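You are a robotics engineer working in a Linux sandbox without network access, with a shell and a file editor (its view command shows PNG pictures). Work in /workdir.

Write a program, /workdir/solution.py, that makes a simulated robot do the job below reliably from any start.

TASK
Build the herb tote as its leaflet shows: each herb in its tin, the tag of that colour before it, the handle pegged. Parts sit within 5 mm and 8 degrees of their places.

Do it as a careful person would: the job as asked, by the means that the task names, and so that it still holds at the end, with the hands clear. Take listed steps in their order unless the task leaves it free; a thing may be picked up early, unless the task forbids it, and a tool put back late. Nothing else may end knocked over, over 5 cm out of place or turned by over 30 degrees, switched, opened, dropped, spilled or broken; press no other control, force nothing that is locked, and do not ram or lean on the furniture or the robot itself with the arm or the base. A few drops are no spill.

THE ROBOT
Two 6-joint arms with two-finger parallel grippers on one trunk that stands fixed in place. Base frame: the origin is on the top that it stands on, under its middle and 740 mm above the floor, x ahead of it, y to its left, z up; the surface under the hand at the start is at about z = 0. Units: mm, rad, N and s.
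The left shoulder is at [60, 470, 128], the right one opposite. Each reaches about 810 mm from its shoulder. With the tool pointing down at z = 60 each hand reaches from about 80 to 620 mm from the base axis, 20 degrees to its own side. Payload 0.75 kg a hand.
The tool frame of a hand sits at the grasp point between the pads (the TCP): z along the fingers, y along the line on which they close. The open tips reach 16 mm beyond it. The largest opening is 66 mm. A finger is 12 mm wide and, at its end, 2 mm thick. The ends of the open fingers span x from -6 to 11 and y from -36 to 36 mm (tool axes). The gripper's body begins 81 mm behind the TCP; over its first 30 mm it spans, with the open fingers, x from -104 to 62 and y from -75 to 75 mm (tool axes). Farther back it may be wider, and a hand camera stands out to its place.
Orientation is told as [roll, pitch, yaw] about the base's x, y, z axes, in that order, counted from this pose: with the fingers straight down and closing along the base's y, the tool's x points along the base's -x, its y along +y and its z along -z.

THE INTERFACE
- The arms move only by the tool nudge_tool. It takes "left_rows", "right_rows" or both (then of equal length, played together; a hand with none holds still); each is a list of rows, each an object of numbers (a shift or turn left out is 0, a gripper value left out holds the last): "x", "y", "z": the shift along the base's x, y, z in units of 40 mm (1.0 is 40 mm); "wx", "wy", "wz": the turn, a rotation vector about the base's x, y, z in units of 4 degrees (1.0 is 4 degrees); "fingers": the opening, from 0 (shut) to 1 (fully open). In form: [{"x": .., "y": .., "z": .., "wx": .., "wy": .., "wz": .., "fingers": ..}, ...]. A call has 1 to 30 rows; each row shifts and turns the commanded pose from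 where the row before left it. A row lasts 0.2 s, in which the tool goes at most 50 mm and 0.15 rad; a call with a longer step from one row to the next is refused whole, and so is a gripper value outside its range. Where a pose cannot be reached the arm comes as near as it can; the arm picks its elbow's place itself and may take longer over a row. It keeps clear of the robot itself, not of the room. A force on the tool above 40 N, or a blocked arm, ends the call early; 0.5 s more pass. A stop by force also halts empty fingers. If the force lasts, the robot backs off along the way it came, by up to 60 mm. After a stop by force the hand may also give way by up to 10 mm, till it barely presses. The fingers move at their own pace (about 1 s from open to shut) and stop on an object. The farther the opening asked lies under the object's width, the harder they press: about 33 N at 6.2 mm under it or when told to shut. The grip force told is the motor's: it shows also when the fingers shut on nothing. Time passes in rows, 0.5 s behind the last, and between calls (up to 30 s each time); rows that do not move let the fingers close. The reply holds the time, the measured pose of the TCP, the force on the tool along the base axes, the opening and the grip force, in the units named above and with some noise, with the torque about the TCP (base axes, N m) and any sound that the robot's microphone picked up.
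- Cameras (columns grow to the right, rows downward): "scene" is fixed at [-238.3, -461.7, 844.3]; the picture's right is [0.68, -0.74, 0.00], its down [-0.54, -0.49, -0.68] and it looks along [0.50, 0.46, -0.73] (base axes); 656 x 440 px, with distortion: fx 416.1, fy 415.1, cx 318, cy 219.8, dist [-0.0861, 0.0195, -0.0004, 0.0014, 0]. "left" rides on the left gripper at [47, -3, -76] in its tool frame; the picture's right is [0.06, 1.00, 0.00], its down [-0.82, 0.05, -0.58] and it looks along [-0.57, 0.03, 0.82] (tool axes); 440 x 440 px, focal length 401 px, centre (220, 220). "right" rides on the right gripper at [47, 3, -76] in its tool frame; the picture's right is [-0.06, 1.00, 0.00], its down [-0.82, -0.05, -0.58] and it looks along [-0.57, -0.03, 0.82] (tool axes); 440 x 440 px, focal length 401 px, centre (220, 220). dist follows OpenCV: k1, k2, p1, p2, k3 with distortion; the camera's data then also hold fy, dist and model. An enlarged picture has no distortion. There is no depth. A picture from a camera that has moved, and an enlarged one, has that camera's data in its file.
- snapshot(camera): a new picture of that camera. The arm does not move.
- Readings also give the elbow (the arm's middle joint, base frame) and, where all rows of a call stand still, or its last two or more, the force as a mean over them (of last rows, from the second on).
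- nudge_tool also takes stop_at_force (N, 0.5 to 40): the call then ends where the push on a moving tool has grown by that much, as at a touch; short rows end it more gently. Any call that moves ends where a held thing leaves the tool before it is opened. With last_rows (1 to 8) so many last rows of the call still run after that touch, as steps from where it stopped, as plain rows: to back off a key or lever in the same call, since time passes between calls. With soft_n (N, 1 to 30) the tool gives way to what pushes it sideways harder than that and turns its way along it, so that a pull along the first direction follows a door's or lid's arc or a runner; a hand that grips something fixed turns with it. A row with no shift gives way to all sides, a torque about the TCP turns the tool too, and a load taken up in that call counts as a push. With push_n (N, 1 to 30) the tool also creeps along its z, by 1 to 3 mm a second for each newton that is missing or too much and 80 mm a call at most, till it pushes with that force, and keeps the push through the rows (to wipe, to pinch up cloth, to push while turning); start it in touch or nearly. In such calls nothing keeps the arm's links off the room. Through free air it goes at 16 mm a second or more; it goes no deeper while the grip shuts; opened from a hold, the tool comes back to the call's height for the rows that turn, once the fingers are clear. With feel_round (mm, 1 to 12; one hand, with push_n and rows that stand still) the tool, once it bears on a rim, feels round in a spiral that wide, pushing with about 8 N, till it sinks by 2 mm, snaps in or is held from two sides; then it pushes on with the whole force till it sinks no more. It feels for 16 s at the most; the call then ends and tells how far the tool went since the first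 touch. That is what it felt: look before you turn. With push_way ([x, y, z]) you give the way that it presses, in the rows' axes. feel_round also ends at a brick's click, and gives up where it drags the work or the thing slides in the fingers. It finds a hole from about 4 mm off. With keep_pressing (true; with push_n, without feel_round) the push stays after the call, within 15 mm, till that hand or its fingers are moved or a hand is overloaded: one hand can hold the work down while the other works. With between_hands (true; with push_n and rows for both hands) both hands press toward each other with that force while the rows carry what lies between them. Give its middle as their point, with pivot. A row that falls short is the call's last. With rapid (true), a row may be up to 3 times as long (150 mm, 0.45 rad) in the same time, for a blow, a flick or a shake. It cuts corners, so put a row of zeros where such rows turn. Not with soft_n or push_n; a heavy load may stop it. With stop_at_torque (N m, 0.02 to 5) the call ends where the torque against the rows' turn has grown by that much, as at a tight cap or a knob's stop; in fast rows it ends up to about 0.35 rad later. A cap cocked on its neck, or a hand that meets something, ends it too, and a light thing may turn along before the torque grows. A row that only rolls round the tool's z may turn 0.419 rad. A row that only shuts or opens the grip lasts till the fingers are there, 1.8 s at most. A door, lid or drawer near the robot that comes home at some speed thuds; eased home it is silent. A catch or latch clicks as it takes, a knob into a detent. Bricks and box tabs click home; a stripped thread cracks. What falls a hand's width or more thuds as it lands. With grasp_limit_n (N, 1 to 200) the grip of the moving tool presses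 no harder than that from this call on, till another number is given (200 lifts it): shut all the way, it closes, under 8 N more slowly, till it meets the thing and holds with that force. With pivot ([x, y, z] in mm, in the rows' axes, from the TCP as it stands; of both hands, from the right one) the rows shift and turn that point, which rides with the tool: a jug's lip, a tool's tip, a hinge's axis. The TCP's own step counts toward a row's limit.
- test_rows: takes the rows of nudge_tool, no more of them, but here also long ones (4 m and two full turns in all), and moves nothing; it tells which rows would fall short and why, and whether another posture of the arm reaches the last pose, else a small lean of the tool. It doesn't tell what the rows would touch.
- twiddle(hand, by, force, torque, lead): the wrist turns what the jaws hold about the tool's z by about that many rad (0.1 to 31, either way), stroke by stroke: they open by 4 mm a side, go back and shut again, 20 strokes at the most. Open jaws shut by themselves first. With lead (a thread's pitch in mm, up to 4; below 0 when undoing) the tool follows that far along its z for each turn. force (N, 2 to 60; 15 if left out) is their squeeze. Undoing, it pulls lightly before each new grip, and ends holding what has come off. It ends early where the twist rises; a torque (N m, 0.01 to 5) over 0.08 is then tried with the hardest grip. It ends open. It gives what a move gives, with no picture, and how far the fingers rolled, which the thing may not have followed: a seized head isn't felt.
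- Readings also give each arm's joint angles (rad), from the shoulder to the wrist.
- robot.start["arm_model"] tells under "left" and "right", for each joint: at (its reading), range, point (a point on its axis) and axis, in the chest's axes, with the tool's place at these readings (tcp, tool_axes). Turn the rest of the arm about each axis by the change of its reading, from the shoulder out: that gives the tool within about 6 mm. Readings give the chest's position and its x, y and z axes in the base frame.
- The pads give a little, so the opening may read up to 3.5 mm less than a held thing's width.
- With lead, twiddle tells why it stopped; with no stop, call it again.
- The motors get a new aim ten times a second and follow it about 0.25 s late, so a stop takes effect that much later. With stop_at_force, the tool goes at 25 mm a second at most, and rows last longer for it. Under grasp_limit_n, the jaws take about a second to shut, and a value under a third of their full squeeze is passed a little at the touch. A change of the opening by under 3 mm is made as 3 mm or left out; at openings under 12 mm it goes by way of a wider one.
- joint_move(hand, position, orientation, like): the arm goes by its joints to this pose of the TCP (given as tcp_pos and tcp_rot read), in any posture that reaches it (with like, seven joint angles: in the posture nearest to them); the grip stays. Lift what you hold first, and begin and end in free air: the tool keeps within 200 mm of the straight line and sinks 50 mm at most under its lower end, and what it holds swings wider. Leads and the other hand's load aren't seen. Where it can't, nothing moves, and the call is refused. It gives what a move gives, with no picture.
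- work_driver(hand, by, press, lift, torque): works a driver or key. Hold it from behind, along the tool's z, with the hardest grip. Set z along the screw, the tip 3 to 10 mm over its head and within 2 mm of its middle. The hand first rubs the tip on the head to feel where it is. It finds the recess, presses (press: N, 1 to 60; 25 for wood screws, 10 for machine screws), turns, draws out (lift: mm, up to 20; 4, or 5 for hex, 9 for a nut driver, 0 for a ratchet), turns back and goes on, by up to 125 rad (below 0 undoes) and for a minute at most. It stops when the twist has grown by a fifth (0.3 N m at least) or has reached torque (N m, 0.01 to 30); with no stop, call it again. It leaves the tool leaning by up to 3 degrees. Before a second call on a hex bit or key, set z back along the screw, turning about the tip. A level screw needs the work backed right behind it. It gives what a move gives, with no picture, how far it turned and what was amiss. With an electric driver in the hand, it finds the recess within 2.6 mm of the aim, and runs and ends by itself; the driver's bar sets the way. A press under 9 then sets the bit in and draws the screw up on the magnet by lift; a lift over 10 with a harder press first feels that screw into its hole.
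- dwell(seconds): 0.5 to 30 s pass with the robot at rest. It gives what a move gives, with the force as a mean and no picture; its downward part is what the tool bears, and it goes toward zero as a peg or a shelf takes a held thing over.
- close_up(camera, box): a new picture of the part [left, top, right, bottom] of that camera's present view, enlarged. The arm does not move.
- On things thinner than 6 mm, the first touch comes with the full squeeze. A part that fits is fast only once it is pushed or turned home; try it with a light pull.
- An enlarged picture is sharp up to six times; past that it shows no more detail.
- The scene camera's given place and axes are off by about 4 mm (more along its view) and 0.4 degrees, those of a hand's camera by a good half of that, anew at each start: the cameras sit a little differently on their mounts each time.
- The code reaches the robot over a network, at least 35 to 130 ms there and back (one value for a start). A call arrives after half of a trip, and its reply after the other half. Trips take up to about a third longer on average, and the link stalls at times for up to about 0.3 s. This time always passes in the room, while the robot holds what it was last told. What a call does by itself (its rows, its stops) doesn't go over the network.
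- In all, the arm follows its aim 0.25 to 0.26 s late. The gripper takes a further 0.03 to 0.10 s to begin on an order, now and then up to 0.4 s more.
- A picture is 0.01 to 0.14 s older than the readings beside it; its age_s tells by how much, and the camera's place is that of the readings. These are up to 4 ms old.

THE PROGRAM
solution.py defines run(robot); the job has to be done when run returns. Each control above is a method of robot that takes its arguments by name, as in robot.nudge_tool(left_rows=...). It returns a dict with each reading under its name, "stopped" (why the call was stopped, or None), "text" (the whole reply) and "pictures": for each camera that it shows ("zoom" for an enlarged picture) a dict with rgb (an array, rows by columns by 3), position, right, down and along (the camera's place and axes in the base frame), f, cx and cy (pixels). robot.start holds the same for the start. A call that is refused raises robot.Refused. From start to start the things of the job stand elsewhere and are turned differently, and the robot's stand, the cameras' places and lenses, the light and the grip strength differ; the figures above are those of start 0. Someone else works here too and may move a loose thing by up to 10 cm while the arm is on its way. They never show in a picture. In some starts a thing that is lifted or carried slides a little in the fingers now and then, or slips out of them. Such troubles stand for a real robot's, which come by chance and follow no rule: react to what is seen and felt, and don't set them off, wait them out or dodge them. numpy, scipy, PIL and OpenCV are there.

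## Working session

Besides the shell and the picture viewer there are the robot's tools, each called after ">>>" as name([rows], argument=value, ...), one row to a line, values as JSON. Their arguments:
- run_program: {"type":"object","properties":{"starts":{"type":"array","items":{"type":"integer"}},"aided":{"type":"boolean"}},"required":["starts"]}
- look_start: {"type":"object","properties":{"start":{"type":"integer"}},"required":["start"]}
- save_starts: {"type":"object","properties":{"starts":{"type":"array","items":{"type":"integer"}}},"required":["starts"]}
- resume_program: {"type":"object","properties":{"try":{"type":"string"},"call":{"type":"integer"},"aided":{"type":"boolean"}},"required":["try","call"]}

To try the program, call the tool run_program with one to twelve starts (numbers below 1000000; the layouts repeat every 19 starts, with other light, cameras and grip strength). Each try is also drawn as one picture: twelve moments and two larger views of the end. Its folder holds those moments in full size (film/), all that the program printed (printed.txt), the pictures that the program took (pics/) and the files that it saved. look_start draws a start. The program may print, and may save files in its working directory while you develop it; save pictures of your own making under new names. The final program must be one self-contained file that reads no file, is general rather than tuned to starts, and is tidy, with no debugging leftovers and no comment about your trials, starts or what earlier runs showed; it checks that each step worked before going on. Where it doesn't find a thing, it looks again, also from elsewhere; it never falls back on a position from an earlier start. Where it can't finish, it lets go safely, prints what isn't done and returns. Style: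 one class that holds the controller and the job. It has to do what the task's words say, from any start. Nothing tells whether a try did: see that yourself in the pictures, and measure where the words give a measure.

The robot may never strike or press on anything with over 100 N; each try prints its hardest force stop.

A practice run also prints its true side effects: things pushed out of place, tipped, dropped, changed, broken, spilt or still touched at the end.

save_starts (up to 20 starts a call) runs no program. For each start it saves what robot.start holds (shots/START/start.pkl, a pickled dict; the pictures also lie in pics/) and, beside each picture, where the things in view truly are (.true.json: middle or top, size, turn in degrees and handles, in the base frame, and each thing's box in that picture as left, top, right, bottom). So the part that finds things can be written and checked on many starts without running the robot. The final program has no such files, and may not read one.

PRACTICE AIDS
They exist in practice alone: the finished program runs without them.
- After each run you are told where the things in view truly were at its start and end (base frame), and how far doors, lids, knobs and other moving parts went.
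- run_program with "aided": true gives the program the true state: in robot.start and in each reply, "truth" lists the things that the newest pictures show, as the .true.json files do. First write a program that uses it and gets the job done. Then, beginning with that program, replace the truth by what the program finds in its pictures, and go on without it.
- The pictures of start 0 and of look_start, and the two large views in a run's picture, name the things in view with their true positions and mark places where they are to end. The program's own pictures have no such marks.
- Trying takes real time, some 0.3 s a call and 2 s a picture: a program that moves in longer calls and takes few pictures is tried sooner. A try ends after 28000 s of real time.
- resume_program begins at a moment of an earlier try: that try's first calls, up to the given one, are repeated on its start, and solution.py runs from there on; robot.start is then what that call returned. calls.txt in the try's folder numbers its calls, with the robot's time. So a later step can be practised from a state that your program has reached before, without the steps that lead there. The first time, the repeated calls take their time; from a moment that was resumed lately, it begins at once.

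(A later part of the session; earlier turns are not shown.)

View /workdir/runs/002_start1/pics/000_scene.png

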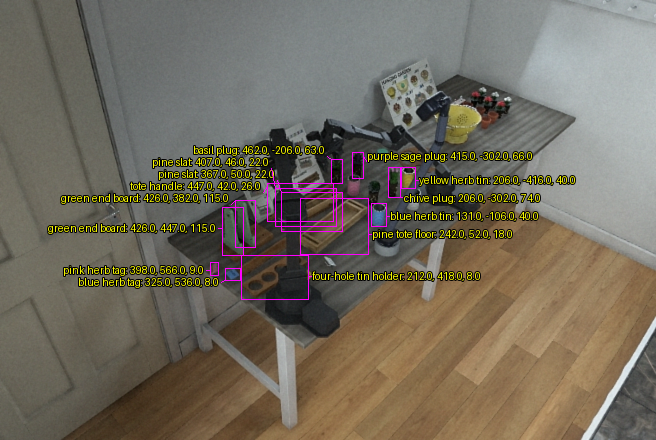

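```bash
cd /workdir; mkdir -p dev view; cat > dev/mont.py <<'E'
import cv2,sys,numpy as np
def mont(files,cols,out,scale=1.0,labels=None):
    ims=[cv2.imread(f) if isinstance(f,str) else f for f in files]
    h=max(i.shape[0] for i in ims); w=max(i.shape[1] for i in ims)
    rows=(len(ims)+cols-1)//cols
    M=np.zeros((rows*h,cols*w,3),np.uint8)
    for k,i in enumerate(ims):
        i=i.copy()
        lab=labels[k] if labels else (files[k].split('/')[-1] if isinstance(files[k],str) else str(k))
        cv2.putText(i,lab,(4,14),cv2.FONT_HERSHEY_SIMPLEX,0.45,(0,255,255),1)
        M[k//cols*h:k//cols*h+i.shape[0],k%cols*w:k%cols*w+i.shape[1]]=i
    if scale!=1: M=cv2.resize(M,None,fx=scale,fy=scale,interpolation=cv2.INTER_AREA if scale<1 else cv2.INTER_CUBIC)
    cv2.imwrite(out,M)
if __name__=='__main__':
    mont(sys.argv[4:],int(sys.argv[2]),sys.argv[1],float(sys.argv[3]))
E
python3 -c "
import sys;sys.path.insert(0,'dev')
from mont import *
for k in range(4):
    r=list(range(k*6,min(19,k*6+6)))
    mont([f'shots/{i}/pics/000_scene.png' for i in r],3,f'view/scenes{k}.png',1,[str(i) for i in r])
"
python3 - <<'E'
import json,pickle
for i in range(19):
    d=pickle.load(open(f'shots/{i}/start.pkl','rb'))
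    print('---',i,'scene',d['pictures']['scene']['position'],d['pictures']['scene']['f'],'L',d['left_tcp_pos'],'R',d['right_tcp_pos'],d['chest position'],d['arm_model']['left']['point'][1])
    t=json.load(open(f'shots/{i}/pics/000_scene.true.json'))
    for th in sorted(t['things'],key=lambda x:x['name']): print('   ',th['name'],th['centre'],th['size'],th['yaw'],th['tilt'])
E
```

```text
--- 0 scene [-238.3 -461.7  844.3] 416.1 L [316.7, 273.5, 307.3] R [350.9, -36.9, 215.1] [0.0, -0.1, 128.1] [60.0, 470.0, 0.0]
    basil plug [281.0, -380.0, 63.0] [48.0, 48.0, 126.0] 11.0 0
    blue herb tag [273.0, 345.0, 15.0] [44.0, 16.0, 38.0] 94.0 29
    blue herb tin [371.0, -388.0, 40.0] [54.0, 54.0, 80.0] -127.0 0
    chive plug [403.0, -223.0, 74.0] [44.0, 44.0, 148.0] -104.0 0
    four-hole tin holder [219.0, 385.0, 8.0] [263.0, 82.0, 16.0] -90.0 0
    green end board [443.0, 460.0, 115.0] [12.0, 112.0, 220.0] -83.0 0
    green end board [451.0, 395.0, 115.0] [12.0, 112.0, 220.0] -83.0 0
    pine slat [372.0, 6.0, 22.0] [344.0, 8.0, 34.0] -92.0 0
    pine slat [412.0, 5.0, 22.0] [344.0, 8.0, 34.0] -92.0 0
    pine tote floor [254.0, 60.0, 18.0] [340.0, 100.0, 36.0] -92.0 0
    pink herb tag [344.0, 569.0, 9.0] [44.0, 16.0, 38.0] 72.0 132
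    purple sage plug [321.0, -272.0, 66.0] [46.0, 46.0, 132.0] -7.0 0
    red wooden peg [554.0, 412.0, 20.0] [14.0, 14.0, 40.0] 171.0 0
    red wooden peg [55.0, 311.0, 20.0] [14.0, 14.0, 40.0] -72.0 0
    tote handle [452.0, 3.0, 26.0] [368.0, 18.0, 14.0] -92.0 0
    yellow herb tin [601.0, -251.0, 40.0] [54.0, 54.0, 80.0] -100.0 0
--- 1 scene [-952.4 1419.1 1529.8] 560.3 L [293.8, 298.6, 340.4] R [350.8, -37.1, 214.7] [0.1, -0.1, 128.0] [60.0, 470.0, 0.0]
    basil plug [462.0, -206.0, 63.0] [48.0, 48.0, 126.0] -97.0 0
    blue herb tag [325.0, 536.0, 8.0] [44.0, 16.0, 38.0] 172.0 90
    blue herb tin [131.0, -106.0, 40.0] [54.0, 54.0, 80.0] -167.0 0
    chive plug [206.0, -302.0, 74.0] [44.0, 44.0, 148.0] -89.0 0
    four-hole tin holder [212.0, 418.0, 8.0] [263.0, 82.0, 16.0] -92.0 0
    green end board [426.0, 447.0, 115.0] [12.0, 112.0, 220.0] -90.0 0
    green end board [426.0, 382.0, 115.0] [12.0, 112.0, 220.0] -90.0 0
    pine slat [367.0, 50.0, 22.0] [344.0, 8.0, 34.0] -95.0 0
    pine slat [407.0, 46.0, 22.0] [344.0, 8.0, 34.0] -95.0 0
    pine tote floor [242.0, 52.0, 18.0] [340.0, 100.0, 36.0] -86.0 0
    pink herb tag [398.0, 566.0, 9.0] [44.0, 16.0, 38.0] -36.0 132
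    purple sage plug [415.0, -302.0, 66.0] [46.0, 46.0, 132.0] -106.0 0
    red wooden peg [515.0, 363.0, 20.0] [14.0, 14.0, 40.0] -132.0 0
    red wooden peg [518.0, 323.0, 20.0] [14.0, 14.0, 40.0] -107.0 0
    tote handle [447.0, 42.0, 26.0] [368.0, 18.0, 14.0] -95.0 0
    yellow herb tin [206.0, -416.0, 40.0] [54.0, 54.0, 80.0] 29.0 0
--- 2 scene [-311.6 1113.4 1472.4] 560.3 L [349.3, 285.7, 217.0] R [287.3, -27.9, 215.3] [0.2, -0.2, 128.1] [60.0, 470.0, 0.0]
    blue herb tag [232.0, 388.0, 9.0] [44.0, 16.0, 38.0] -51.0 132
    blue herb tin [255.0, -416.0, 40.0] [54.0, 54.0, 80.0] -52.0 0
    chive plug [521.0, -257.0, 74.0] [44.0, 44.0, 148.0] 26.0 0
    four-hole tin holder [183.0, 273.0, 8.0] [263.0, 82.0, 16.0] -180.0 0
    green end board [469.0, 410.0, 115.0] [12.0, 112.0, 220.0] -90.0 0
    green end board [469.0, 345.0, 115.0] [12.0, 112.0, 220.0] -90.0 0
    pine slat [397.0, -18.0, 22.0] [344.0, 8.0, 34.0] -88.0 0
    pine slat [437.0, -17.0, 22.0] [344.0, 8.0, 34.0] -88.0 0
    pine tote floor [284.0, 0.0, 18.0] [340.0, 100.0, 36.0] -90.0 0
    pink herb tag [583.0, 461.0, 9.0] [44.0, 16.0, 38.0] -97.0 132
    pink herb tin [163.0, -269.0, 40.0] [54.0, 54.0, 80.0] -137.0 0
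    purple sage plug [82.0, -110.0, 66.0] [46.0, 46.0, 132.0] -125.0 0
    red wooden peg [490.0, 203.0, 20.0] [14.0, 14.0, 40.0] 35.0 0
    red wooden peg [360.0, 142.0, 20.0] [14.0, 14.0, 40.0] 36.0 0
    tote handle [477.0, -16.0, 26.0] [368.0, 18.0, 14.0] -88.0 0
    yellow herb tin [137.0, 64.0, 40.0] [54.0, 54.0, 80.0] 42.0 0
--- 3 scene [-572.8 -928.8 1373.9] 560.3 L [366.2, 199.8, 217.5] R [277.1, -79.4, 275.3] [0.1, 0.1, 127.9] [60.0, 470.0, 0.0]
    basil plug [192.0, -357.0, 63.0] [48.0, 48.0, 126.0] 90.0 0
    blue herb tag [165.0, 291.0, 9.0] [44.0, 16.0, 38.0] -10.0 132
    blue herb tin [385.0, -231.0, 40.0] [54.0, 54.0, 80.0] 151.0 0
    chive plug [538.0, -368.0, 74.0] [44.0, 44.0, 148.0] 32.0 0
    four-hole tin holder [248.0, 367.0, 8.0] [263.0, 82.0, 16.0] 89.0 0
    green end board [468.0, 403.0, 115.0] [12.0, 112.0, 220.0] -92.0 0
    green end board [466.0, 338.0, 115.0] [12.0, 112.0, 220.0] -92.0 0
    pine slat [404.0, 4.0, 22.0] [344.0, 8.0, 34.0] -92.0 0
    pine slat [444.0, 2.0, 22.0] [344.0, 8.0, 34.0] -92.0 0
    pine tote floor [233.0, 5.0, 18.0] [340.0, 100.0, 36.0] 65.0 0
    pink herb tag [300.0, 200.0, 8.0] [44.0, 16.0, 38.0] -175.0 90
    purple sage plug [520.0, -273.0, 66.0] [46.0, 46.0, 132.0] -87.0 0
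    red wooden peg [679.0, 323.0, 20.0] [14.0, 14.0, 40.0] -57.0 0
    red wooden peg [668.0, 260.0, 20.0] [14.0, 14.0, 40.0] 108.0 0
    tote handle [484.0, 1.0, 26.0] [368.0, 18.0, 14.0] -92.0 0
    yellow herb tin [315.0, -496.0, 40.0] [54.0, 54.0, 80.0] -106.0 0
--- 4 scene [-492.2  975.7 1454.1] 560.3 L [291.1, 201.3, 287.3] R [340.2, -91.7, 215.5] [-0.0, -0.1, 128.0] [60.0, 470.0, 0.0]
    basil plug [379.0, -396.0, 63.0] [48.0, 48.0, 126.0] 125.0 0
    blue herb tag [605.0, 435.0, 9.0] [44.0, 16.0, 38.0] -121.0 132
    blue herb tin [121.0, 27.0, 40.0] [54.0, 54.0, 80.0] -95.0 0
    chive plug [452.0, -319.0, 74.0] [44.0, 44.0, 148.0] -93.0 0
    four-hole tin holder [276.0, 425.0, 8.0] [263.0, 82.0, 16.0] -90.0 0
    green end board [458.0, 488.0, 115.0] [12.0, 112.0, 220.0] -92.0 0
    green end board [457.0, 423.0, 115.0] [12.0, 112.0, 220.0] -92.0 0
    pine slat [395.0, 87.0, 22.0] [344.0, 8.0, 34.0] -98.0 0
    pine slat [435.0, 81.0, 22.0] [344.0, 8.0, 34.0] -98.0 0
    pine tote floor [275.0, 57.0, 18.0] [340.0, 100.0, 36.0] -84.0 0
    pink herb tag [288.0, 381.0, 15.0] [44.0, 16.0, 38.0] -136.0 29
    purple sage plug [335.0, -161.0, 66.0] [46.0, 46.0, 132.0] -176.0 0
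    red wooden peg [545.0, 536.0, 20.0] [14.0, 14.0, 40.0] -160.0 0
    red wooden peg [193.0, 282.0, 20.0] [14.0, 14.0, 40.0] 23.0 0
    tote handle [471.0, 21.0, 26.0] [368.0, 18.0, 14.0] 87.0 0
    yellow herb tin [86.0, -152.0, 40.0] [54.0, 54.0, 80.0] -25.0 0
--- 5 scene [-283.6 -571.5  742.9] 527.0 L [361.8, 410.8, 275.3] R [395.4, -470.0, 203.1] [-0.0, -0.1, 128.0] [60.0, 470.0, 0.0]
    basil plug [73.0, -60.0, 63.0] [48.0, 48.0, 126.0] -94.0 0
    blue herb tag [200.0, 327.0, 8.0] [44.0, 16.0, 38.0] -103.0 90
    blue herb tin [244.0, -135.0, 40.0] [54.0, 54.0, 80.0] -50.0 0
    chive plug [366.0, -320.0, 74.0] [44.0, 44.0, 148.0] -147.0 0
    four-hole tin holder [269.0, 435.0, 8.0] [263.0, 82.0, 16.0] -90.0 0
    green end board [469.0, 510.0, 115.0] [12.0, 112.0, 220.0] -90.0 0
    green end board [469.0, 445.0, 115.0] [12.0, 112.0, 220.0] -90.0 0
    pine slat [403.0, 103.0, 22.0] [344.0, 8.0, 34.0] -94.0 0
    pine slat [443.0, 100.0, 22.0] [344.0, 8.0, 34.0] -94.0 0
    pine tote floor [299.0, 104.0, 18.0] [340.0, 100.0, 36.0] -93.0 0
    pink herb tag [319.0, 579.0, 10.0] [44.0, 16.0, 38.0] 147.0 82
    purple sage plug [521.0, -186.0, 66.0] [46.0, 46.0, 132.0] -43.0 0
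    red wooden peg [429.0, 574.0, 20.0] [14.0, 14.0, 40.0] 114.0 0
    red wooden peg [493.0, 314.0, 20.0] [14.0, 14.0, 40.0] 168.0 0
    tote handle [483.0, 97.0, 26.0] [368.0, 18.0, 14.0] -94.0 0
    yellow herb tin [107.0, -166.0, 40.0] [54.0, 54.0, 80.0] -180.0 0
--- 6 scene [-671.8 1161.2 1076. ] 560.3 L [362.5, 206.2, 216.3] R [345.7, -71.4, 215.2] [-0.1, -0.1, 128.0] [60.0, 470.0, 0.0]
    basil plug [328.0, -375.0, 63.0] [48.0, 48.0, 126.0] -102.0 0
    blue herb tag [203.0, 408.0, 9.0] [44.0, 16.0, 38.0] -8.0 132
    blue herb tin [475.0, -307.0, 40.0] [54.0, 54.0, 80.0] 153.0 0
    chive plug [404.0, -223.0, 74.0] [44.0, 44.0, 148.0] 82.0 0
    four-hole tin holder [269.0, 335.0, 8.0] [263.0, 82.0, 16.0] -90.0 0
    green end board [513.0, 410.0, 115.0] [12.0, 112.0, 220.0] -94.0 0
    green end board [508.0, 345.0, 115.0] [12.0, 112.0, 220.0] -94.0 0
    pine slat [390.0, 2.0, 22.0] [344.0, 8.0, 34.0] -89.0 0
    pine slat [430.0, 2.0, 22.0] [344.0, 8.0, 34.0] -89.0 0
    pine tote floor [292.0, 5.0, 18.0] [340.0, 100.0, 36.0] -90.0 0
    pink herb tin [307.0, -238.0, 40.0] [54.0, 54.0, 80.0] 105.0 0
    purple sage plug [151.0, -73.0, 66.0] [46.0, 46.0, 132.0] 89.0 0
    red wooden peg [463.0, 464.0, 20.0] [14.0, 14.0, 40.0] 169.0 0
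    red wooden peg [199.0, 17.0, 20.0] [14.0, 14.0, 40.0] 70.0 0
    tote handle [470.0, 3.0, 26.0] [368.0, 18.0, 14.0] -89.0 0
    yellow herb tin [212.0, -281.0, 40.0] [54.0, 54.0, 80.0] -63.0 0
--- 7 scene [-81.7 708.6 785.3] 446.8 L [343.3, 237.2, 216.8] R [351.3, -39.5, 214.9] [0.0, -0.1, 127.9] [60.0, 470.0, 0.0]
    basil plug [167.0, -333.0, 63.0] [48.0, 48.0, 126.0] -25.0 0
    blue herb tag [140.0, 234.0, 9.0] [44.0, 16.0, 38.0] 133.0 132
    blue herb tin [288.0, -459.0, 40.0] [54.0, 54.0, 80.0] 127.0 0
    chive plug [468.0, -242.0, 74.0] [44.0, 44.0, 148.0] -148.0 0
    four-hole tin holder [275.0, 326.0, 8.0] [263.0, 82.0, 16.0] -87.0 0
    green end board [458.0, 402.0, 115.0] [12.0, 112.0, 220.0] -84.0 0
    green end board [465.0, 337.0, 115.0] [12.0, 112.0, 220.0] -84.0 0
    pine slat [404.0, -6.0, 22.0] [344.0, 8.0, 34.0] -90.0 0
    pine slat [444.0, -6.0, 22.0] [344.0, 8.0, 34.0] -90.0 0
    pine tote floor [308.0, 4.0, 18.0] [340.0, 100.0, 36.0] -87.0 0
    pink herb tag [208.0, 363.0, 8.0] [44.0, 16.0, 38.0] -94.0 90
    purple sage plug [262.0, -269.0, 66.0] [46.0, 46.0, 132.0] 161.0 0
    red wooden peg [480.0, 483.0, 20.0] [14.0, 14.0, 40.0] -84.0 0
    red wooden peg [123.0, 54.0, 20.0] [14.0, 14.0, 40.0] 41.0 0
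    tote handle [484.0, -6.0, 26.0] [368.0, 18.0, 14.0] -90.0 0
    yellow herb tin [342.0, -219.0, 40.0] [54.0, 54.0, 80.0] 98.0 0
--- 8 scene [-478.1  961.5 1456.2] 560.3 L [372.0, 188.6, 216.9] R [337.2, -104.4, 216.5] [-0.1, -0.1, 128.1] [60.0, 470.0, 0.0]
    basil plug [314.0, -507.0, 63.0] [48.0, 48.0, 126.0] -39.0 0
    blue herb tag [379.0, 504.0, 9.0] [44.0, 16.0, 38.0] 75.0 132
    blue herb tin [139.0, -316.0, 40.0] [54.0, 54.0, 80.0] -23.0 0
    chive plug [417.0, -391.0, 74.0] [44.0, 44.0, 148.0] 101.0 0
    four-hole tin holder [256.0, 340.0, 8.0] [263.0, 82.0, 16.0] -91.0 0
    green end board [469.0, 410.0, 115.0] [12.0, 112.0, 220.0] -90.0 0
    green end board [469.0, 345.0, 115.0] [12.0, 112.0, 220.0] -90.0 0
    pine slat [364.0, -5.0, 22.0] [344.0, 8.0, 34.0] -88.0 0
    pine slat [404.0, -4.0, 22.0] [344.0, 8.0, 34.0] -88.0 0
    pine tote floor [195.0, 14.0, 18.0] [340.0, 100.0, 36.0] 122.0 0
    pink herb tag [584.0, 386.0, 9.0] [44.0, 16.0, 38.0] -3.0 132
    purple sage plug [570.0, -305.0, 66.0] [46.0, 46.0, 132.0] -160.0 0
    red wooden peg [577.0, 239.0, 20.0] [14.0, 14.0, 40.0] -52.0 0
    red wooden peg [174.0, 248.0, 20.0] [14.0, 14.0, 40.0] -63.0 0
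    tote handle [444.0, -2.0, 26.0] [368.0, 18.0, 14.0] -88.0 0
    yellow herb tin [257.0, -331.0, 40.0] [54.0, 54.0, 80.0] -39.0 0
--- 9 scene [-227.9  789.   892.3] 493.0 L [374.5, 445.5, 308.5] R [288.7, 6.5, 217.5] [0.0, -0.0, 128.0] [60.0, 470.0, 0.0]
    basil plug [115.0, -277.0, 63.0] [48.0, 48.0, 126.0] 38.0 0
    blue herb tag [596.0, 630.0, 9.0] [44.0, 16.0, 38.0] -63.0 132
    blue herb tin [287.0, -132.0, 40.0] [54.0, 54.0, 80.0] -115.0 0
    chive plug [583.0, -67.0, 74.0] [44.0, 44.0, 148.0] -82.0 0
    four-hole tin holder [269.0, 535.0, 8.0] [263.0, 82.0, 16.0] -90.0 0
    green end board [472.0, 638.0, 115.0] [12.0, 112.0, 220.0] -93.0 0
    green end board [468.0, 573.0, 115.0] [12.0, 112.0, 220.0] -93.0 0
    pine slat [404.0, 195.0, 22.0] [344.0, 8.0, 34.0] -87.0 0
    pine slat [444.0, 197.0, 22.0] [344.0, 8.0, 34.0] -87.0 0
    pine tote floor [262.0, 178.0, 18.0] [340.0, 100.0, 36.0] -90.0 0
    pink herb tag [168.0, 563.0, 9.0] [44.0, 16.0, 38.0] 71.0 132
    purple sage plug [523.0, -181.0, 66.0] [46.0, 46.0, 132.0] -31.0 0
    red wooden peg [110.0, 350.0, 20.0] [14.0, 14.0, 40.0] 19.0 0
    red wooden peg [334.0, 693.0, 20.0] [14.0, 14.0, 40.0] -176.0 0
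    tote handle [520.0, 154.0, 9.0] [368.0, 18.0, 14.0] -89.0 90
    yellow herb tin [408.0, -215.0, 40.0] [54.0, 54.0, 80.0] -43.0 0
--- 10 scene [-350.5  627.9  658.7] 443.1 L [334.4, 249.7, 263.4] R [279.9, -69.1, 271.0] [-0.2, 0.2, 128.0] [60.0, 470.0, 0.0]
    basil plug [356.0, -457.0, 63.0] [48.0, 48.0, 126.0] -123.0 0
    blue herb tin [58.0, -285.0, 40.0] [54.0, 54.0, 80.0] 65.0 0
    chive plug [560.0, -365.0, 74.0] [44.0, 44.0, 148.0] -76.0 0
    four-hole tin holder [272.0, 377.0, 8.0] [263.0, 82.0, 16.0] -91.0 0
    green end board [475.0, 411.0, 115.0] [12.0, 112.0, 220.0] -87.0 0
    green end board [478.0, 346.0, 115.0] [12.0, 112.0, 220.0] -87.0 0
    pine slat [409.0, -15.0, 22.0] [344.0, 8.0, 34.0] -86.0 0
    pine slat [449.0, -12.0, 22.0] [344.0, 8.0, 34.0] -86.0 0
    pine tote floor [284.0, 0.0, 18.0] [340.0, 100.0, 36.0] -90.0 0
    pink herb tag [509.0, 475.0, 9.0] [44.0, 16.0, 38.0] -149.0 132
    pink herb tin [193.0, -233.0, 40.0] [54.0, 54.0, 80.0] 130.0 0
    purple sage plug [455.0, -238.0, 66.0] [46.0, 46.0, 132.0] -173.0 0
    red wooden peg [612.0, 298.0, 20.0] [14.0, 14.0, 40.0] -34.0 0
    red wooden peg [288.0, 204.0, 20.0] [14.0, 14.0, 40.0] -49.0 0
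    tote handle [489.0, -10.0, 26.0] [368.0, 18.0, 14.0] -86.0 0
    yellow herb tin [131.0, -92.0, 40.0] [54.0, 54.0, 80.0] 150.0 0
--- 11 scene [ -202.2 -1299.6  1213.9] 560.3 L [314.1, 160.7, 276.3] R [338.9, -97.1, 215.7] [-0.0, -0.0, 128.1] [60.0, 470.0, 0.0]
    basil plug [366.0, -401.0, 63.0] [48.0, 48.0, 126.0] 71.0 0
    blue herb tag [348.0, 556.0, 9.0] [44.0, 16.0, 38.0] 72.0 132
    blue herb tin [461.0, -263.0, 40.0] [54.0, 54.0, 80.0] 177.0 0
    chive plug [233.0, -334.0, 74.0] [44.0, 44.0, 148.0] -95.0 0
    four-hole tin holder [281.0, 404.0, 8.0] [263.0, 82.0, 16.0] -92.0 0
    green end board [496.0, 448.0, 115.0] [12.0, 112.0, 220.0] -90.0 0
    green end board [497.0, 383.0, 115.0] [12.0, 112.0, 220.0] -90.0 0
    pine slat [397.0, 73.0, 22.0] [344.0, 8.0, 34.0] -90.0 0
    pine slat [437.0, 73.0, 22.0] [344.0, 8.0, 34.0] -90.0 0
    pine tote floor [293.0, 48.0, 18.0] [340.0, 100.0, 36.0] -91.0 0
    pink herb tag [201.0, 259.0, 9.0] [44.0, 16.0, 38.0] -171.0 132
    pink herb tin [563.0, -359.0, 40.0] [54.0, 54.0, 80.0] -64.0 0
    purple sage plug [337.0, -269.0, 66.0] [46.0, 46.0, 132.0] -135.0 0
    red wooden peg [429.0, 519.0, 20.0] [14.0, 14.0, 40.0] 131.0 0
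    tote handle [477.0, 72.0, 26.0] [368.0, 18.0, 14.0] -90.0 0
    yellow herb tin [192.0, -51.0, 40.0] [54.0, 54.0, 80.0] 75.0 0
--- 12 scene [-225.7 -928.5  900.3] 560.3 L [372.4, 392.1, 290.4] R [287.9, -24.3, 258.8] [0.2, -0.1, 128.0] [60.0, 470.0, 0.0]
    basil plug [377.0, -328.0, 63.0] [48.0, 48.0, 126.0] -57.0 0
    blue herb tag [430.0, 482.0, 9.0] [44.0, 16.0, 38.0] 119.0 132
    blue herb tin [288.0, -331.0, 40.0] [54.0, 54.0, 80.0] 86.0 0
    chive plug [478.0, -333.0, 74.0] [44.0, 44.0, 148.0] -167.0 0
    four-hole tin holder [109.0, 280.0, 8.0] [263.0, 82.0, 16.0] -170.0 0
    green end board [462.0, 398.0, 115.0] [12.0, 112.0, 220.0] -89.0 0
    green end board [464.0, 333.0, 115.0] [12.0, 112.0, 220.0] -89.0 0
    pine slat [390.0, -11.0, 22.0] [344.0, 8.0, 34.0] -89.0 0
    pine slat [430.0, -11.0, 22.0] [344.0, 8.0, 34.0] -89.0 0
    pine tote floor [206.0, 26.0, 18.0] [340.0, 100.0, 36.0] 124.0 0
    pink herb tag [223.0, 420.0, 9.0] [44.0, 16.0, 38.0] -10.0 132
    purple sage plug [414.0, -237.0, 66.0] [46.0, 46.0, 132.0] -100.0 0
    red wooden peg [274.0, 482.0, 20.0] [14.0, 14.0, 40.0] -131.0 0
    red wooden peg [578.0, 263.0, 20.0] [14.0, 14.0, 40.0] -9.0 0
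    tote handle [470.0, -10.0, 26.0] [368.0, 18.0, 14.0] -89.0 0
    yellow herb tin [310.0, -226.0, 40.0] [54.0, 54.0, 80.0] 100.0 0
--- 13 scene [-142.9  580.9  965.8] 499.5 L [363.7, 204.1, 217.4] R [344.6, -74.3, 216.1] [-0.1, 0.1, 128.0] [60.0, 470.0, 0.0]
    basil plug [324.0, -489.0, 63.0] [48.0, 48.0, 126.0] 52.0 0
    blue herb tag [343.0, 518.0, 9.0] [44.0, 16.0, 38.0] -51.0 132
    blue herb tin [444.0, -256.0, 40.0] [54.0, 54.0, 80.0] 89.0 0
    chive plug [474.0, -441.0, 74.0] [44.0, 44.0, 148.0] -74.0 0
    four-hole tin holder [268.0, 328.0, 8.0] [263.0, 82.0, 16.0] -89.0 0
    green end board [494.0, 433.0, 115.0] [12.0, 112.0, 220.0] -86.0 0
    green end board [498.0, 368.0, 115.0] [12.0, 112.0, 220.0] -86.0 0
    pine slat [402.0, 21.0, 22.0] [344.0, 8.0, 34.0] -90.0 0
    pine slat [442.0, 21.0, 22.0] [344.0, 8.0, 34.0] -90.0 0
    pine tote floor [190.0, -6.0, 18.0] [340.0, 100.0, 36.0] 89.0 0
    pink herb tag [166.0, 359.0, 9.0] [44.0, 16.0, 38.0] 86.0 132
    purple sage plug [321.0, 14.0, 66.0] [46.0, 46.0, 132.0] -127.0 0
    red wooden peg [341.0, 94.0, 20.0] [14.0, 14.0, 40.0] 7.0 0
    red wooden peg [412.0, 496.0, 20.0] [14.0, 14.0, 40.0] -163.0 0
    tote handle [482.0, 21.0, 26.0] [368.0, 18.0, 14.0] -90.0 0
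    yellow herb tin [522.0, -345.0, 40.0] [54.0, 54.0, 80.0] 178.0 0
--- 14 scene [ 71.  804.3 911.4] 453.5 L [309.9, 464.7, 285.5] R [395.5, -470.2, 203.6] [0.2, -0.2, 127.9] [60.0, 470.0, 0.0]
    basil plug [396.0, -289.0, 63.0] [48.0, 48.0, 126.0] -136.0 0
    blue herb tag [206.0, 535.0, 10.0] [44.0, 16.0, 38.0] -22.0 89
    blue herb tin [526.0, -252.0, 40.0] [54.0, 54.0, 80.0] 59.0 0
    chive plug [79.0, -183.0, 74.0] [44.0, 44.0, 148.0] -3.0 0
    four-hole tin holder [269.0, 435.0, 8.0] [263.0, 82.0, 16.0] -90.0 0
    green end board [468.0, 508.0, 115.0] [12.0, 112.0, 220.0] -93.0 0
    green end board [464.0, 443.0, 115.0] [12.0, 112.0, 220.0] -93.0 0
    pine slat [407.0, 94.0, 22.0] [344.0, 8.0, 34.0] -98.0 0
    pine slat [447.0, 88.0, 22.0] [344.0, 8.0, 34.0] -98.0 0
    pine tote floor [279.0, 101.0, 18.0] [340.0, 100.0, 36.0] -90.0 0
    pink herb tag [322.0, 325.0, 15.0] [44.0, 16.0, 38.0] 89.0 29
    purple sage plug [488.0, -152.0, 66.0] [46.0, 46.0, 132.0] 63.0 0
    red wooden peg [473.0, 543.0, 24.0] [14.0, 14.0, 40.0] -129.0 5
    red wooden peg [478.0, 576.0, 20.0] [14.0, 14.0, 40.0] 168.0 0
    tote handle [486.0, 82.0, 26.0] [368.0, 18.0, 14.0] -98.0 0
    yellow herb tin [328.0, -144.0, 40.0] [54.0, 54.0, 80.0] 2.0 0
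--- 15 scene [  10.3 -713.   786.6] 404.9 L [409.5, 333.4, 246.3] R [287.4, -18.6, 215.5] [-0.1, -0.2, 127.9] [60.0, 470.0, 0.0]
    basil plug [395.0, -335.0, 63.0] [48.0, 48.0, 126.0] -109.0 0
    blue herb tag [275.0, 382.0, 21.0] [44.0, 16.0, 38.0] -132.0 21
    blue herb tin [295.0, -439.0, 40.0] [54.0, 54.0, 80.0] 11.0 0
    chive plug [387.0, -213.0, 74.0] [44.0, 44.0, 148.0] -148.0 0
    four-hole tin holder [71.0, 223.0, 8.0] [263.0, 82.0, 16.0] -118.0 0
    green end board [407.0, 433.0, 115.0] [12.0, 112.0, 220.0] -87.0 0
    green end board [410.0, 368.0, 115.0] [12.0, 112.0, 220.0] -87.0 0
    pine slat [373.0, 37.0, 22.0] [344.0, 8.0, 34.0] -92.0 0
    pine slat [412.0, 36.0, 22.0] [344.0, 8.0, 34.0] -92.0 0
    pine tote floor [234.0, 50.0, 18.0] [340.0, 100.0, 36.0] -90.0 0
    pink herb tag [333.0, 524.0, 9.0] [44.0, 16.0, 38.0] -120.0 132
    purple sage plug [143.0, -115.0, 66.0] [46.0, 46.0, 132.0] 83.0 0
    red wooden peg [536.0, 350.0, 20.0] [14.0, 14.0, 40.0] -18.0 0
    red wooden peg [201.0, 287.0, 20.0] [14.0, 14.0, 40.0] -143.0 0
    tote handle [455.0, -36.0, 26.0] [368.0, 18.0, 14.0] -88.0 0
    yellow herb tin [32.0, -149.0, 40.0] [54.0, 54.0, 80.0] 92.0 0
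--- 16 scene [-284.7 -554.6  780.2] 560.3 L [340.0, 369.3, 271.1] R [395.9, -469.0, 203.5] [-0.1, 0.0, 128.0] [60.0, 470.0, 0.0]
    basil plug [542.0, -270.0, 63.0] [48.0, 48.0, 126.0] 135.0 0
    blue herb tag [199.0, 231.0, 9.0] [44.0, 16.0, 38.0] -128.0 132
    blue herb tin [262.0, -38.0, 40.0] [54.0, 54.0, 80.0] -149.0 0
    chive plug [435.0, -237.0, 74.0] [44.0, 44.0, 148.0] -166.0 0
    four-hole tin holder [206.0, 558.0, 8.0] [263.0, 82.0, 16.0] 102.0 0
    green end board [469.0, 610.0, 115.0] [12.0, 112.0, 220.0] -90.0 0
    green end board [469.0, 545.0, 115.0] [12.0, 112.0, 220.0] -90.0 0
    pine slat [399.0, 200.0, 22.0] [344.0, 8.0, 34.0] -90.0 0
    pine slat [439.0, 200.0, 22.0] [344.0, 8.0, 34.0] -90.0 0
    pine tote floor [284.0, 200.0, 18.0] [340.0, 100.0, 36.0] -90.0 0
    pink herb tag [285.0, 421.0, 9.0] [44.0, 16.0, 38.0] 23.0 132
    purple sage plug [150.0, 180.0, 66.0] [46.0, 46.0, 132.0] 173.0 0
    red wooden peg [571.0, 420.0, 20.0] [14.0, 14.0, 40.0] 121.0 0
    red wooden peg [623.0, 401.0, 20.0] [14.0, 14.0, 40.0] -74.0 0
    tote handle [479.0, 200.0, 26.0] [368.0, 18.0, 14.0] -90.0 0
    yellow herb tin [511.0, -162.0, 40.0] [54.0, 54.0, 80.0] 98.0 0
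--- 17 scene [ -228.2 -1070.2  1353.2] 560.3 L [322.4, 142.6, 216.2] R [334.9, -110.7, 215.4] [0.1, -0.1, 128.1] [60.0, 470.0, 0.0]
    basil plug [301.0, -416.0, 63.0] [48.0, 48.0, 126.0] -115.0 0
    blue herb tag [165.0, 158.0, 9.0] [44.0, 16.0, 38.0] 73.0 132
    blue herb tin [380.0, -382.0, 40.0] [54.0, 54.0, 80.0] 5.0 0
    chive plug [120.0, -218.0, 74.0] [44.0, 44.0, 148.0] 29.0 0
    four-hole tin holder [272.0, 338.0, 8.0] [263.0, 82.0, 16.0] -88.0 0
    green end board [469.0, 410.0, 115.0] [12.0, 112.0, 220.0] -90.0 0
    green end board [469.0, 345.0, 115.0] [12.0, 112.0, 220.0] -90.0 0
    pine slat [404.0, -9.0, 22.0] [344.0, 8.0, 34.0] -90.0 0
    pine slat [444.0, -9.0, 22.0] [344.0, 8.0, 34.0] -90.0 0
    pine tote floor [297.0, 15.0, 18.0] [340.0, 100.0, 36.0] -93.0 0
    pink herb tin [462.0, -341.0, 40.0] [54.0, 54.0, 80.0] 89.0 0
    purple sage plug [278.0, -217.0, 66.0] [46.0, 46.0, 132.0] -141.0 0
    red wooden peg [437.0, 205.0, 20.0] [14.0, 14.0, 40.0] -117.0 0
    red wooden peg [354.0, 501.0, 20.0] [14.0, 14.0, 40.0] -25.0 0
    tote handle [484.0, -8.0, 26.0] [368.0, 18.0, 14.0] -90.0 0
    yellow herb tin [137.0, -315.0, 40.0] [54.0, 54.0, 80.0] 39.0 0
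--- 18 scene [ -38.2 -618.1  979.2] 444.3 L [326.4, 132.9, 217.6] R [338.0, -99.5, 216.8] [0.1, 0.0, 128.1] [60.0, 470.0, 0.0]
    basil plug [406.0, -505.0, 63.0] [48.0, 48.0, 126.0] -133.0 0
    blue herb tag [439.0, 508.0, 9.0] [44.0, 16.0, 38.0] -8.0 132
    blue herb tin [323.0, -361.0, 40.0] [54.0, 54.0, 80.0] 127.0 0
    chive plug [503.0, -317.0, 74.0] [44.0, 44.0, 148.0] 81.0 0
    four-hole tin holder [243.0, 370.0, 8.0] [263.0, 82.0, 16.0] -80.0 0
    green end board [469.0, 345.0, 115.0] [12.0, 112.0, 220.0] -90.0 0
    pine slat [395.0, -17.0, 22.0] [344.0, 8.0, 34.0] -88.0 0
    pine slat [435.0, -16.0, 22.0] [344.0, 8.0, 34.0] -88.0 0
    pine tote floor [196.0, 10.0, 18.0] [340.0, 100.0, 36.0] -82.0 0
    pink herb tag [315.0, 435.0, 8.0] [44.0, 16.0, 38.0] -57.0 90
    pink herb tin [134.0, -250.0, 40.0] [54.0, 54.0, 80.0] -138.0 0
    purple sage plug [407.0, -290.0, 66.0] [46.0, 46.0, 132.0] 77.0 0
    red wooden peg [344.0, 101.0, 20.0] [14.0, 14.0, 40.0] 31.0 0
    red wooden peg [561.0, 258.0, 20.0] [14.0, 14.0, 40.0] 87.0 0
    tote handle [475.0, -15.0, 26.0] [368.0, 18.0, 14.0] -88.0 0
    yellow herb tag [269.0, 261.0, 11.0] [44.0, 16.0, 38.0] -142.0 77
```

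View /workdir/view/scenes0.png

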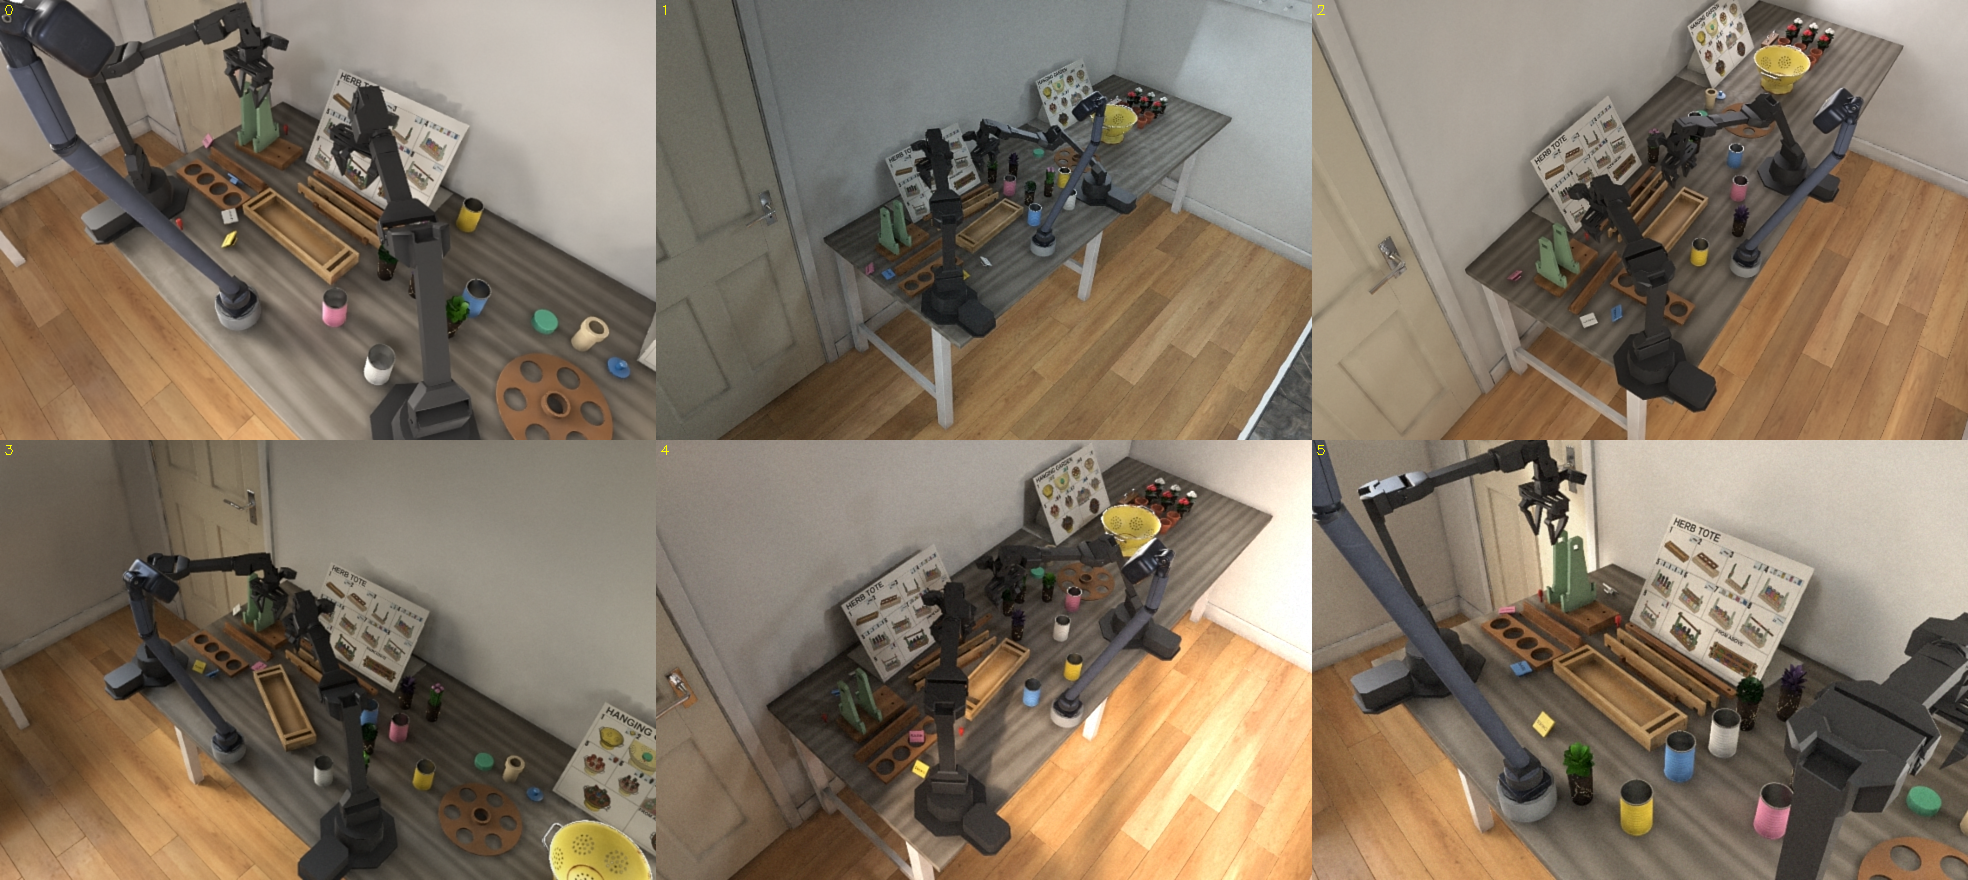

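```bash
cd /workdir; cat > solution.py <<'E'
import numpy as np, os, sys, time, json
def run(robot):
    print(os.getcwd(), sys.version, [m for m in dir(robot) if not m.startswith('_')])
    t=time.time()
    print(json.dumps(robot.start.get('truth'))[:6000])
    r=robot.close_up(camera='scene',box=[310,60,510,260]); print(time.time()-t)
    print(r['text']); print({k:{a:(b.shape if a=='rgb' else b) for a,b in v.items()} for k,v in r['pictures'].items()})
    for b in ([330,70,440,180],[400,90,510,200],[310,130,420,240],[390,150,500,260],[200,80,330,210],[160,160,300,300],[230,180,400,320],[390,210,510,330]):
        r=robot.close_up(camera='scene',box=b); print(time.time()-t)
    r=robot.nudge_tool(left_rows=[dict(z=0.25)]*2); print(time.time()-t)
    print(r['text']); print(r.keys(), r['pictures'].keys())
    print(json.dumps(r.get('truth'))[:6000])
E
```

```text
(no output)
```

>>> run_program(starts=[5], aided=true)

```text
start 5: the program ran to its end; ended at 2 s after 10 calls; force stops 0; side effects: none; picture: runs/003_start5/film.png
truly, at the start (base frame, mm): pine tote floor middle [299.0, 104.0, 18.0], turned -93.0 degrees; four-hole tin holder middle [269.0, 435.0, 8.0], turned -90.0 degrees; green end board middle [469.0, 510.0, 115.0], turned -90.0 degrees; pine slat middle [403.0, 103.0, 22.0], turned -94.0 degrees; pink herb tag middle [319.0, 579.0, 10.0], turned 147.0 degrees; green end board middle [469.0, 445.0, 115.0], turned -90.0 degrees; pine slat middle [443.0, 100.0, 22.0], turned -94.0 degrees; chive plug middle [366.0, -320.0, 74.0], turned -147.0 degrees; basil plug middle [73.0, -60.0, 63.0], turned -94.0 degrees; blue herb tin middle [244.0, -135.0, 40.0], turned -50.0 degrees; tote handle middle [483.0, 97.0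, 26.0], turned -94.0 degrees; blue herb tag middle [200.0, 327.0, 8.0], turned -103.0 degrees; red wooden peg middle [429.0, 574.0, 20.0], turned 114.0 degrees; purple sage plug middle [521.0, -186.0, 66.0], turned -43.0 degrees; red wooden peg middle [493.0, 314.0, 20.0], turned 168.0 degrees; yellow herb tin middle [107.0, -166.0, 40.0], turned -180.0 degrees
truly, at the end (base frame, mm): pine tote floor middle [299.0, 104.0, 18.0], turned -93.0 degrees; four-hole tin holder middle [269.0, 435.0, 8.0], turned -90.0 degrees; green end board middle [469.0, 510.0, 115.0], turned -90.0 degrees; pine slat middle [403.0, 103.0, 22.0], turned -94.0 degrees; pink herb tag middle [319.0, 579.0, 10.0], turned 147.0 degrees; green end board middle [469.0, 445.0, 115.0], turned -90.0 degrees; pine slat middle [443.0, 100.0, 22.0], turned -94.0 degrees; chive plug middle [366.0, -320.0, 74.0], turned -147.0 degrees; basil plug middle [73.0, -60.0, 63.0], turned -94.0 degrees; blue herb tin middle [244.0, -135.0, 40.0], turned -50.0 degrees; tote handle middle [483.0, 97.0, 26.0], turned -94.0 degrees; blue herb tag middle [200.0, 327.0, 8.0], turned -103.0 degrees; red wooden peg middle [429.0, 574.0, 20.0], turned 114.0 degrees; purple sage plug middle [521.0, -186.0, 66.0], turned -43.0 degrees; red wooden peg middle [493.0, 314.0, 20.0], turned 168.0 degrees; yellow herb tin middle [107.0, -166.0, 40.0], turned -180.0 degrees
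 'right_contact_force', 'right_wrist_torque', 'right_gripper_width', 'right_finger_force', 'right_joint angles', 'right_elbow', "left joints allow a turn about the tool's z of", 'chest position', 'chest axes', 'truth', 'pictures']) dict_keys([])
[{"name": "pine tote floor", "centre": [299.0, 104.0, 18.0], "size": [340.0, 100.0, 36.0], "yaw": -93.0, "tilt": 0, "foot_top_z": [0.0, 36.0]}, {"name": "four-hole tin holder", "centre": [269.0, 435.0, 8.0], "size": [263.0, 82.0, 16.0], "yaw": -90.0, "tilt": 0, "foot_top_z": [0.0, 16.0]}, {"name": "green end board", "centre": [469.0, 510.0, 115.0], "size": [12.0, 112.0, 220.0], "yaw": -90.0, "tilt": 0, "foot_top_z": [5.0, 225.0]}, {"name": "pine slat", "centre": [403.0, 103.0, 22.0], "size": [344.0, 8.0, 34.0], "yaw": -94.0, "tilt": 0, "foot_top_z": [5.0, 39.0]}, {"name": "pink herb tag", "centre": [319.0, 579.0, 10.0], "size": [44.0, 16.0, 38.0], "yaw": 147.0, "tilt": 82, "foot_top_z": [-1.0, 20.0]}, {"name": "green end board", "centre": [469.0, 445.0, 115.0], "size": [12.0, 112.0, 220.0], "yaw": -90.0, "tilt": 0, "foot_top_z": [5.0, 225.0]}, {"name": "pine slat", "centre": [443.0, 100.0, 22.0], "size": [344.0, 8.0, 34.0], "yaw": -94.0, "tilt": 0, "foot_top_z": [5.0, 39.0]}, {"name": "chive plug", "centre": [366.0, -320.0, 74.0], "size": [44.0, 44.0, 148.0], "yaw": -147.0, "tilt": 0, "foot_top_z": [0.0, 148.0]}, {"name": "basil plug", "centre": [73.0, -60.0, 63.0], "size": [48.0, 48.0, 126.0], "yaw": -94.0, "tilt": 0, "foot_top_z": [0.0, 126.0]}, {"name": "blue herb tin", "centre": [244.0, -135.0, 40.0], "size": [54.0, 54.0, 80.0], "yaw": -50.0, "tilt": 0, "foot_top_z": [0.0, 80.0]}, {"name": "tote handle", "centre": [483.0, 97.0, 26.0], "size": [368.0, 18.0, 14.0], "yaw": -94.0, "tilt": 0, "foot_top_z": [19.0, 33.0]}, {"name":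 "blue herb tag", "centre": [200.0, 327.0, 8.0], "size": [44.0, 16.0, 38.0], "yaw": -103.0, "tilt": 90, "foot_top_z": [0.0, 16.0]}, {"name": "red wooden peg", "centre": [429.0, 574.0, 20.0], "size": [14.0, 14.0, 40.0], "yaw": 114.0, "tilt": 0, "foot_top_z": [0.0, 40.0]}, {"name": "purple sage plug", "centre": [521.0, -186.0, 66.0], "size": [46.0, 46.0, 132.0], "yaw": -43.0, "tilt": 0, "foot_top_z": [0.0, 132.0]}, {"name": "red wooden peg", "centre": [493.0, 314.0, 20.0], "size": [14.0, 14.0, 40.0], "yaw": 168.0, "tilt": 0, "foot_top_z": [0.0, 40.0]}, {"name": "yellow herb tin", "centre": [107.0, -166.0, 40.0], "size": [54.0, 54.0, 80.0], "yaw": -180.0, "tilt": 0, "foot_top_z": [0.0, 80.0]}]
```

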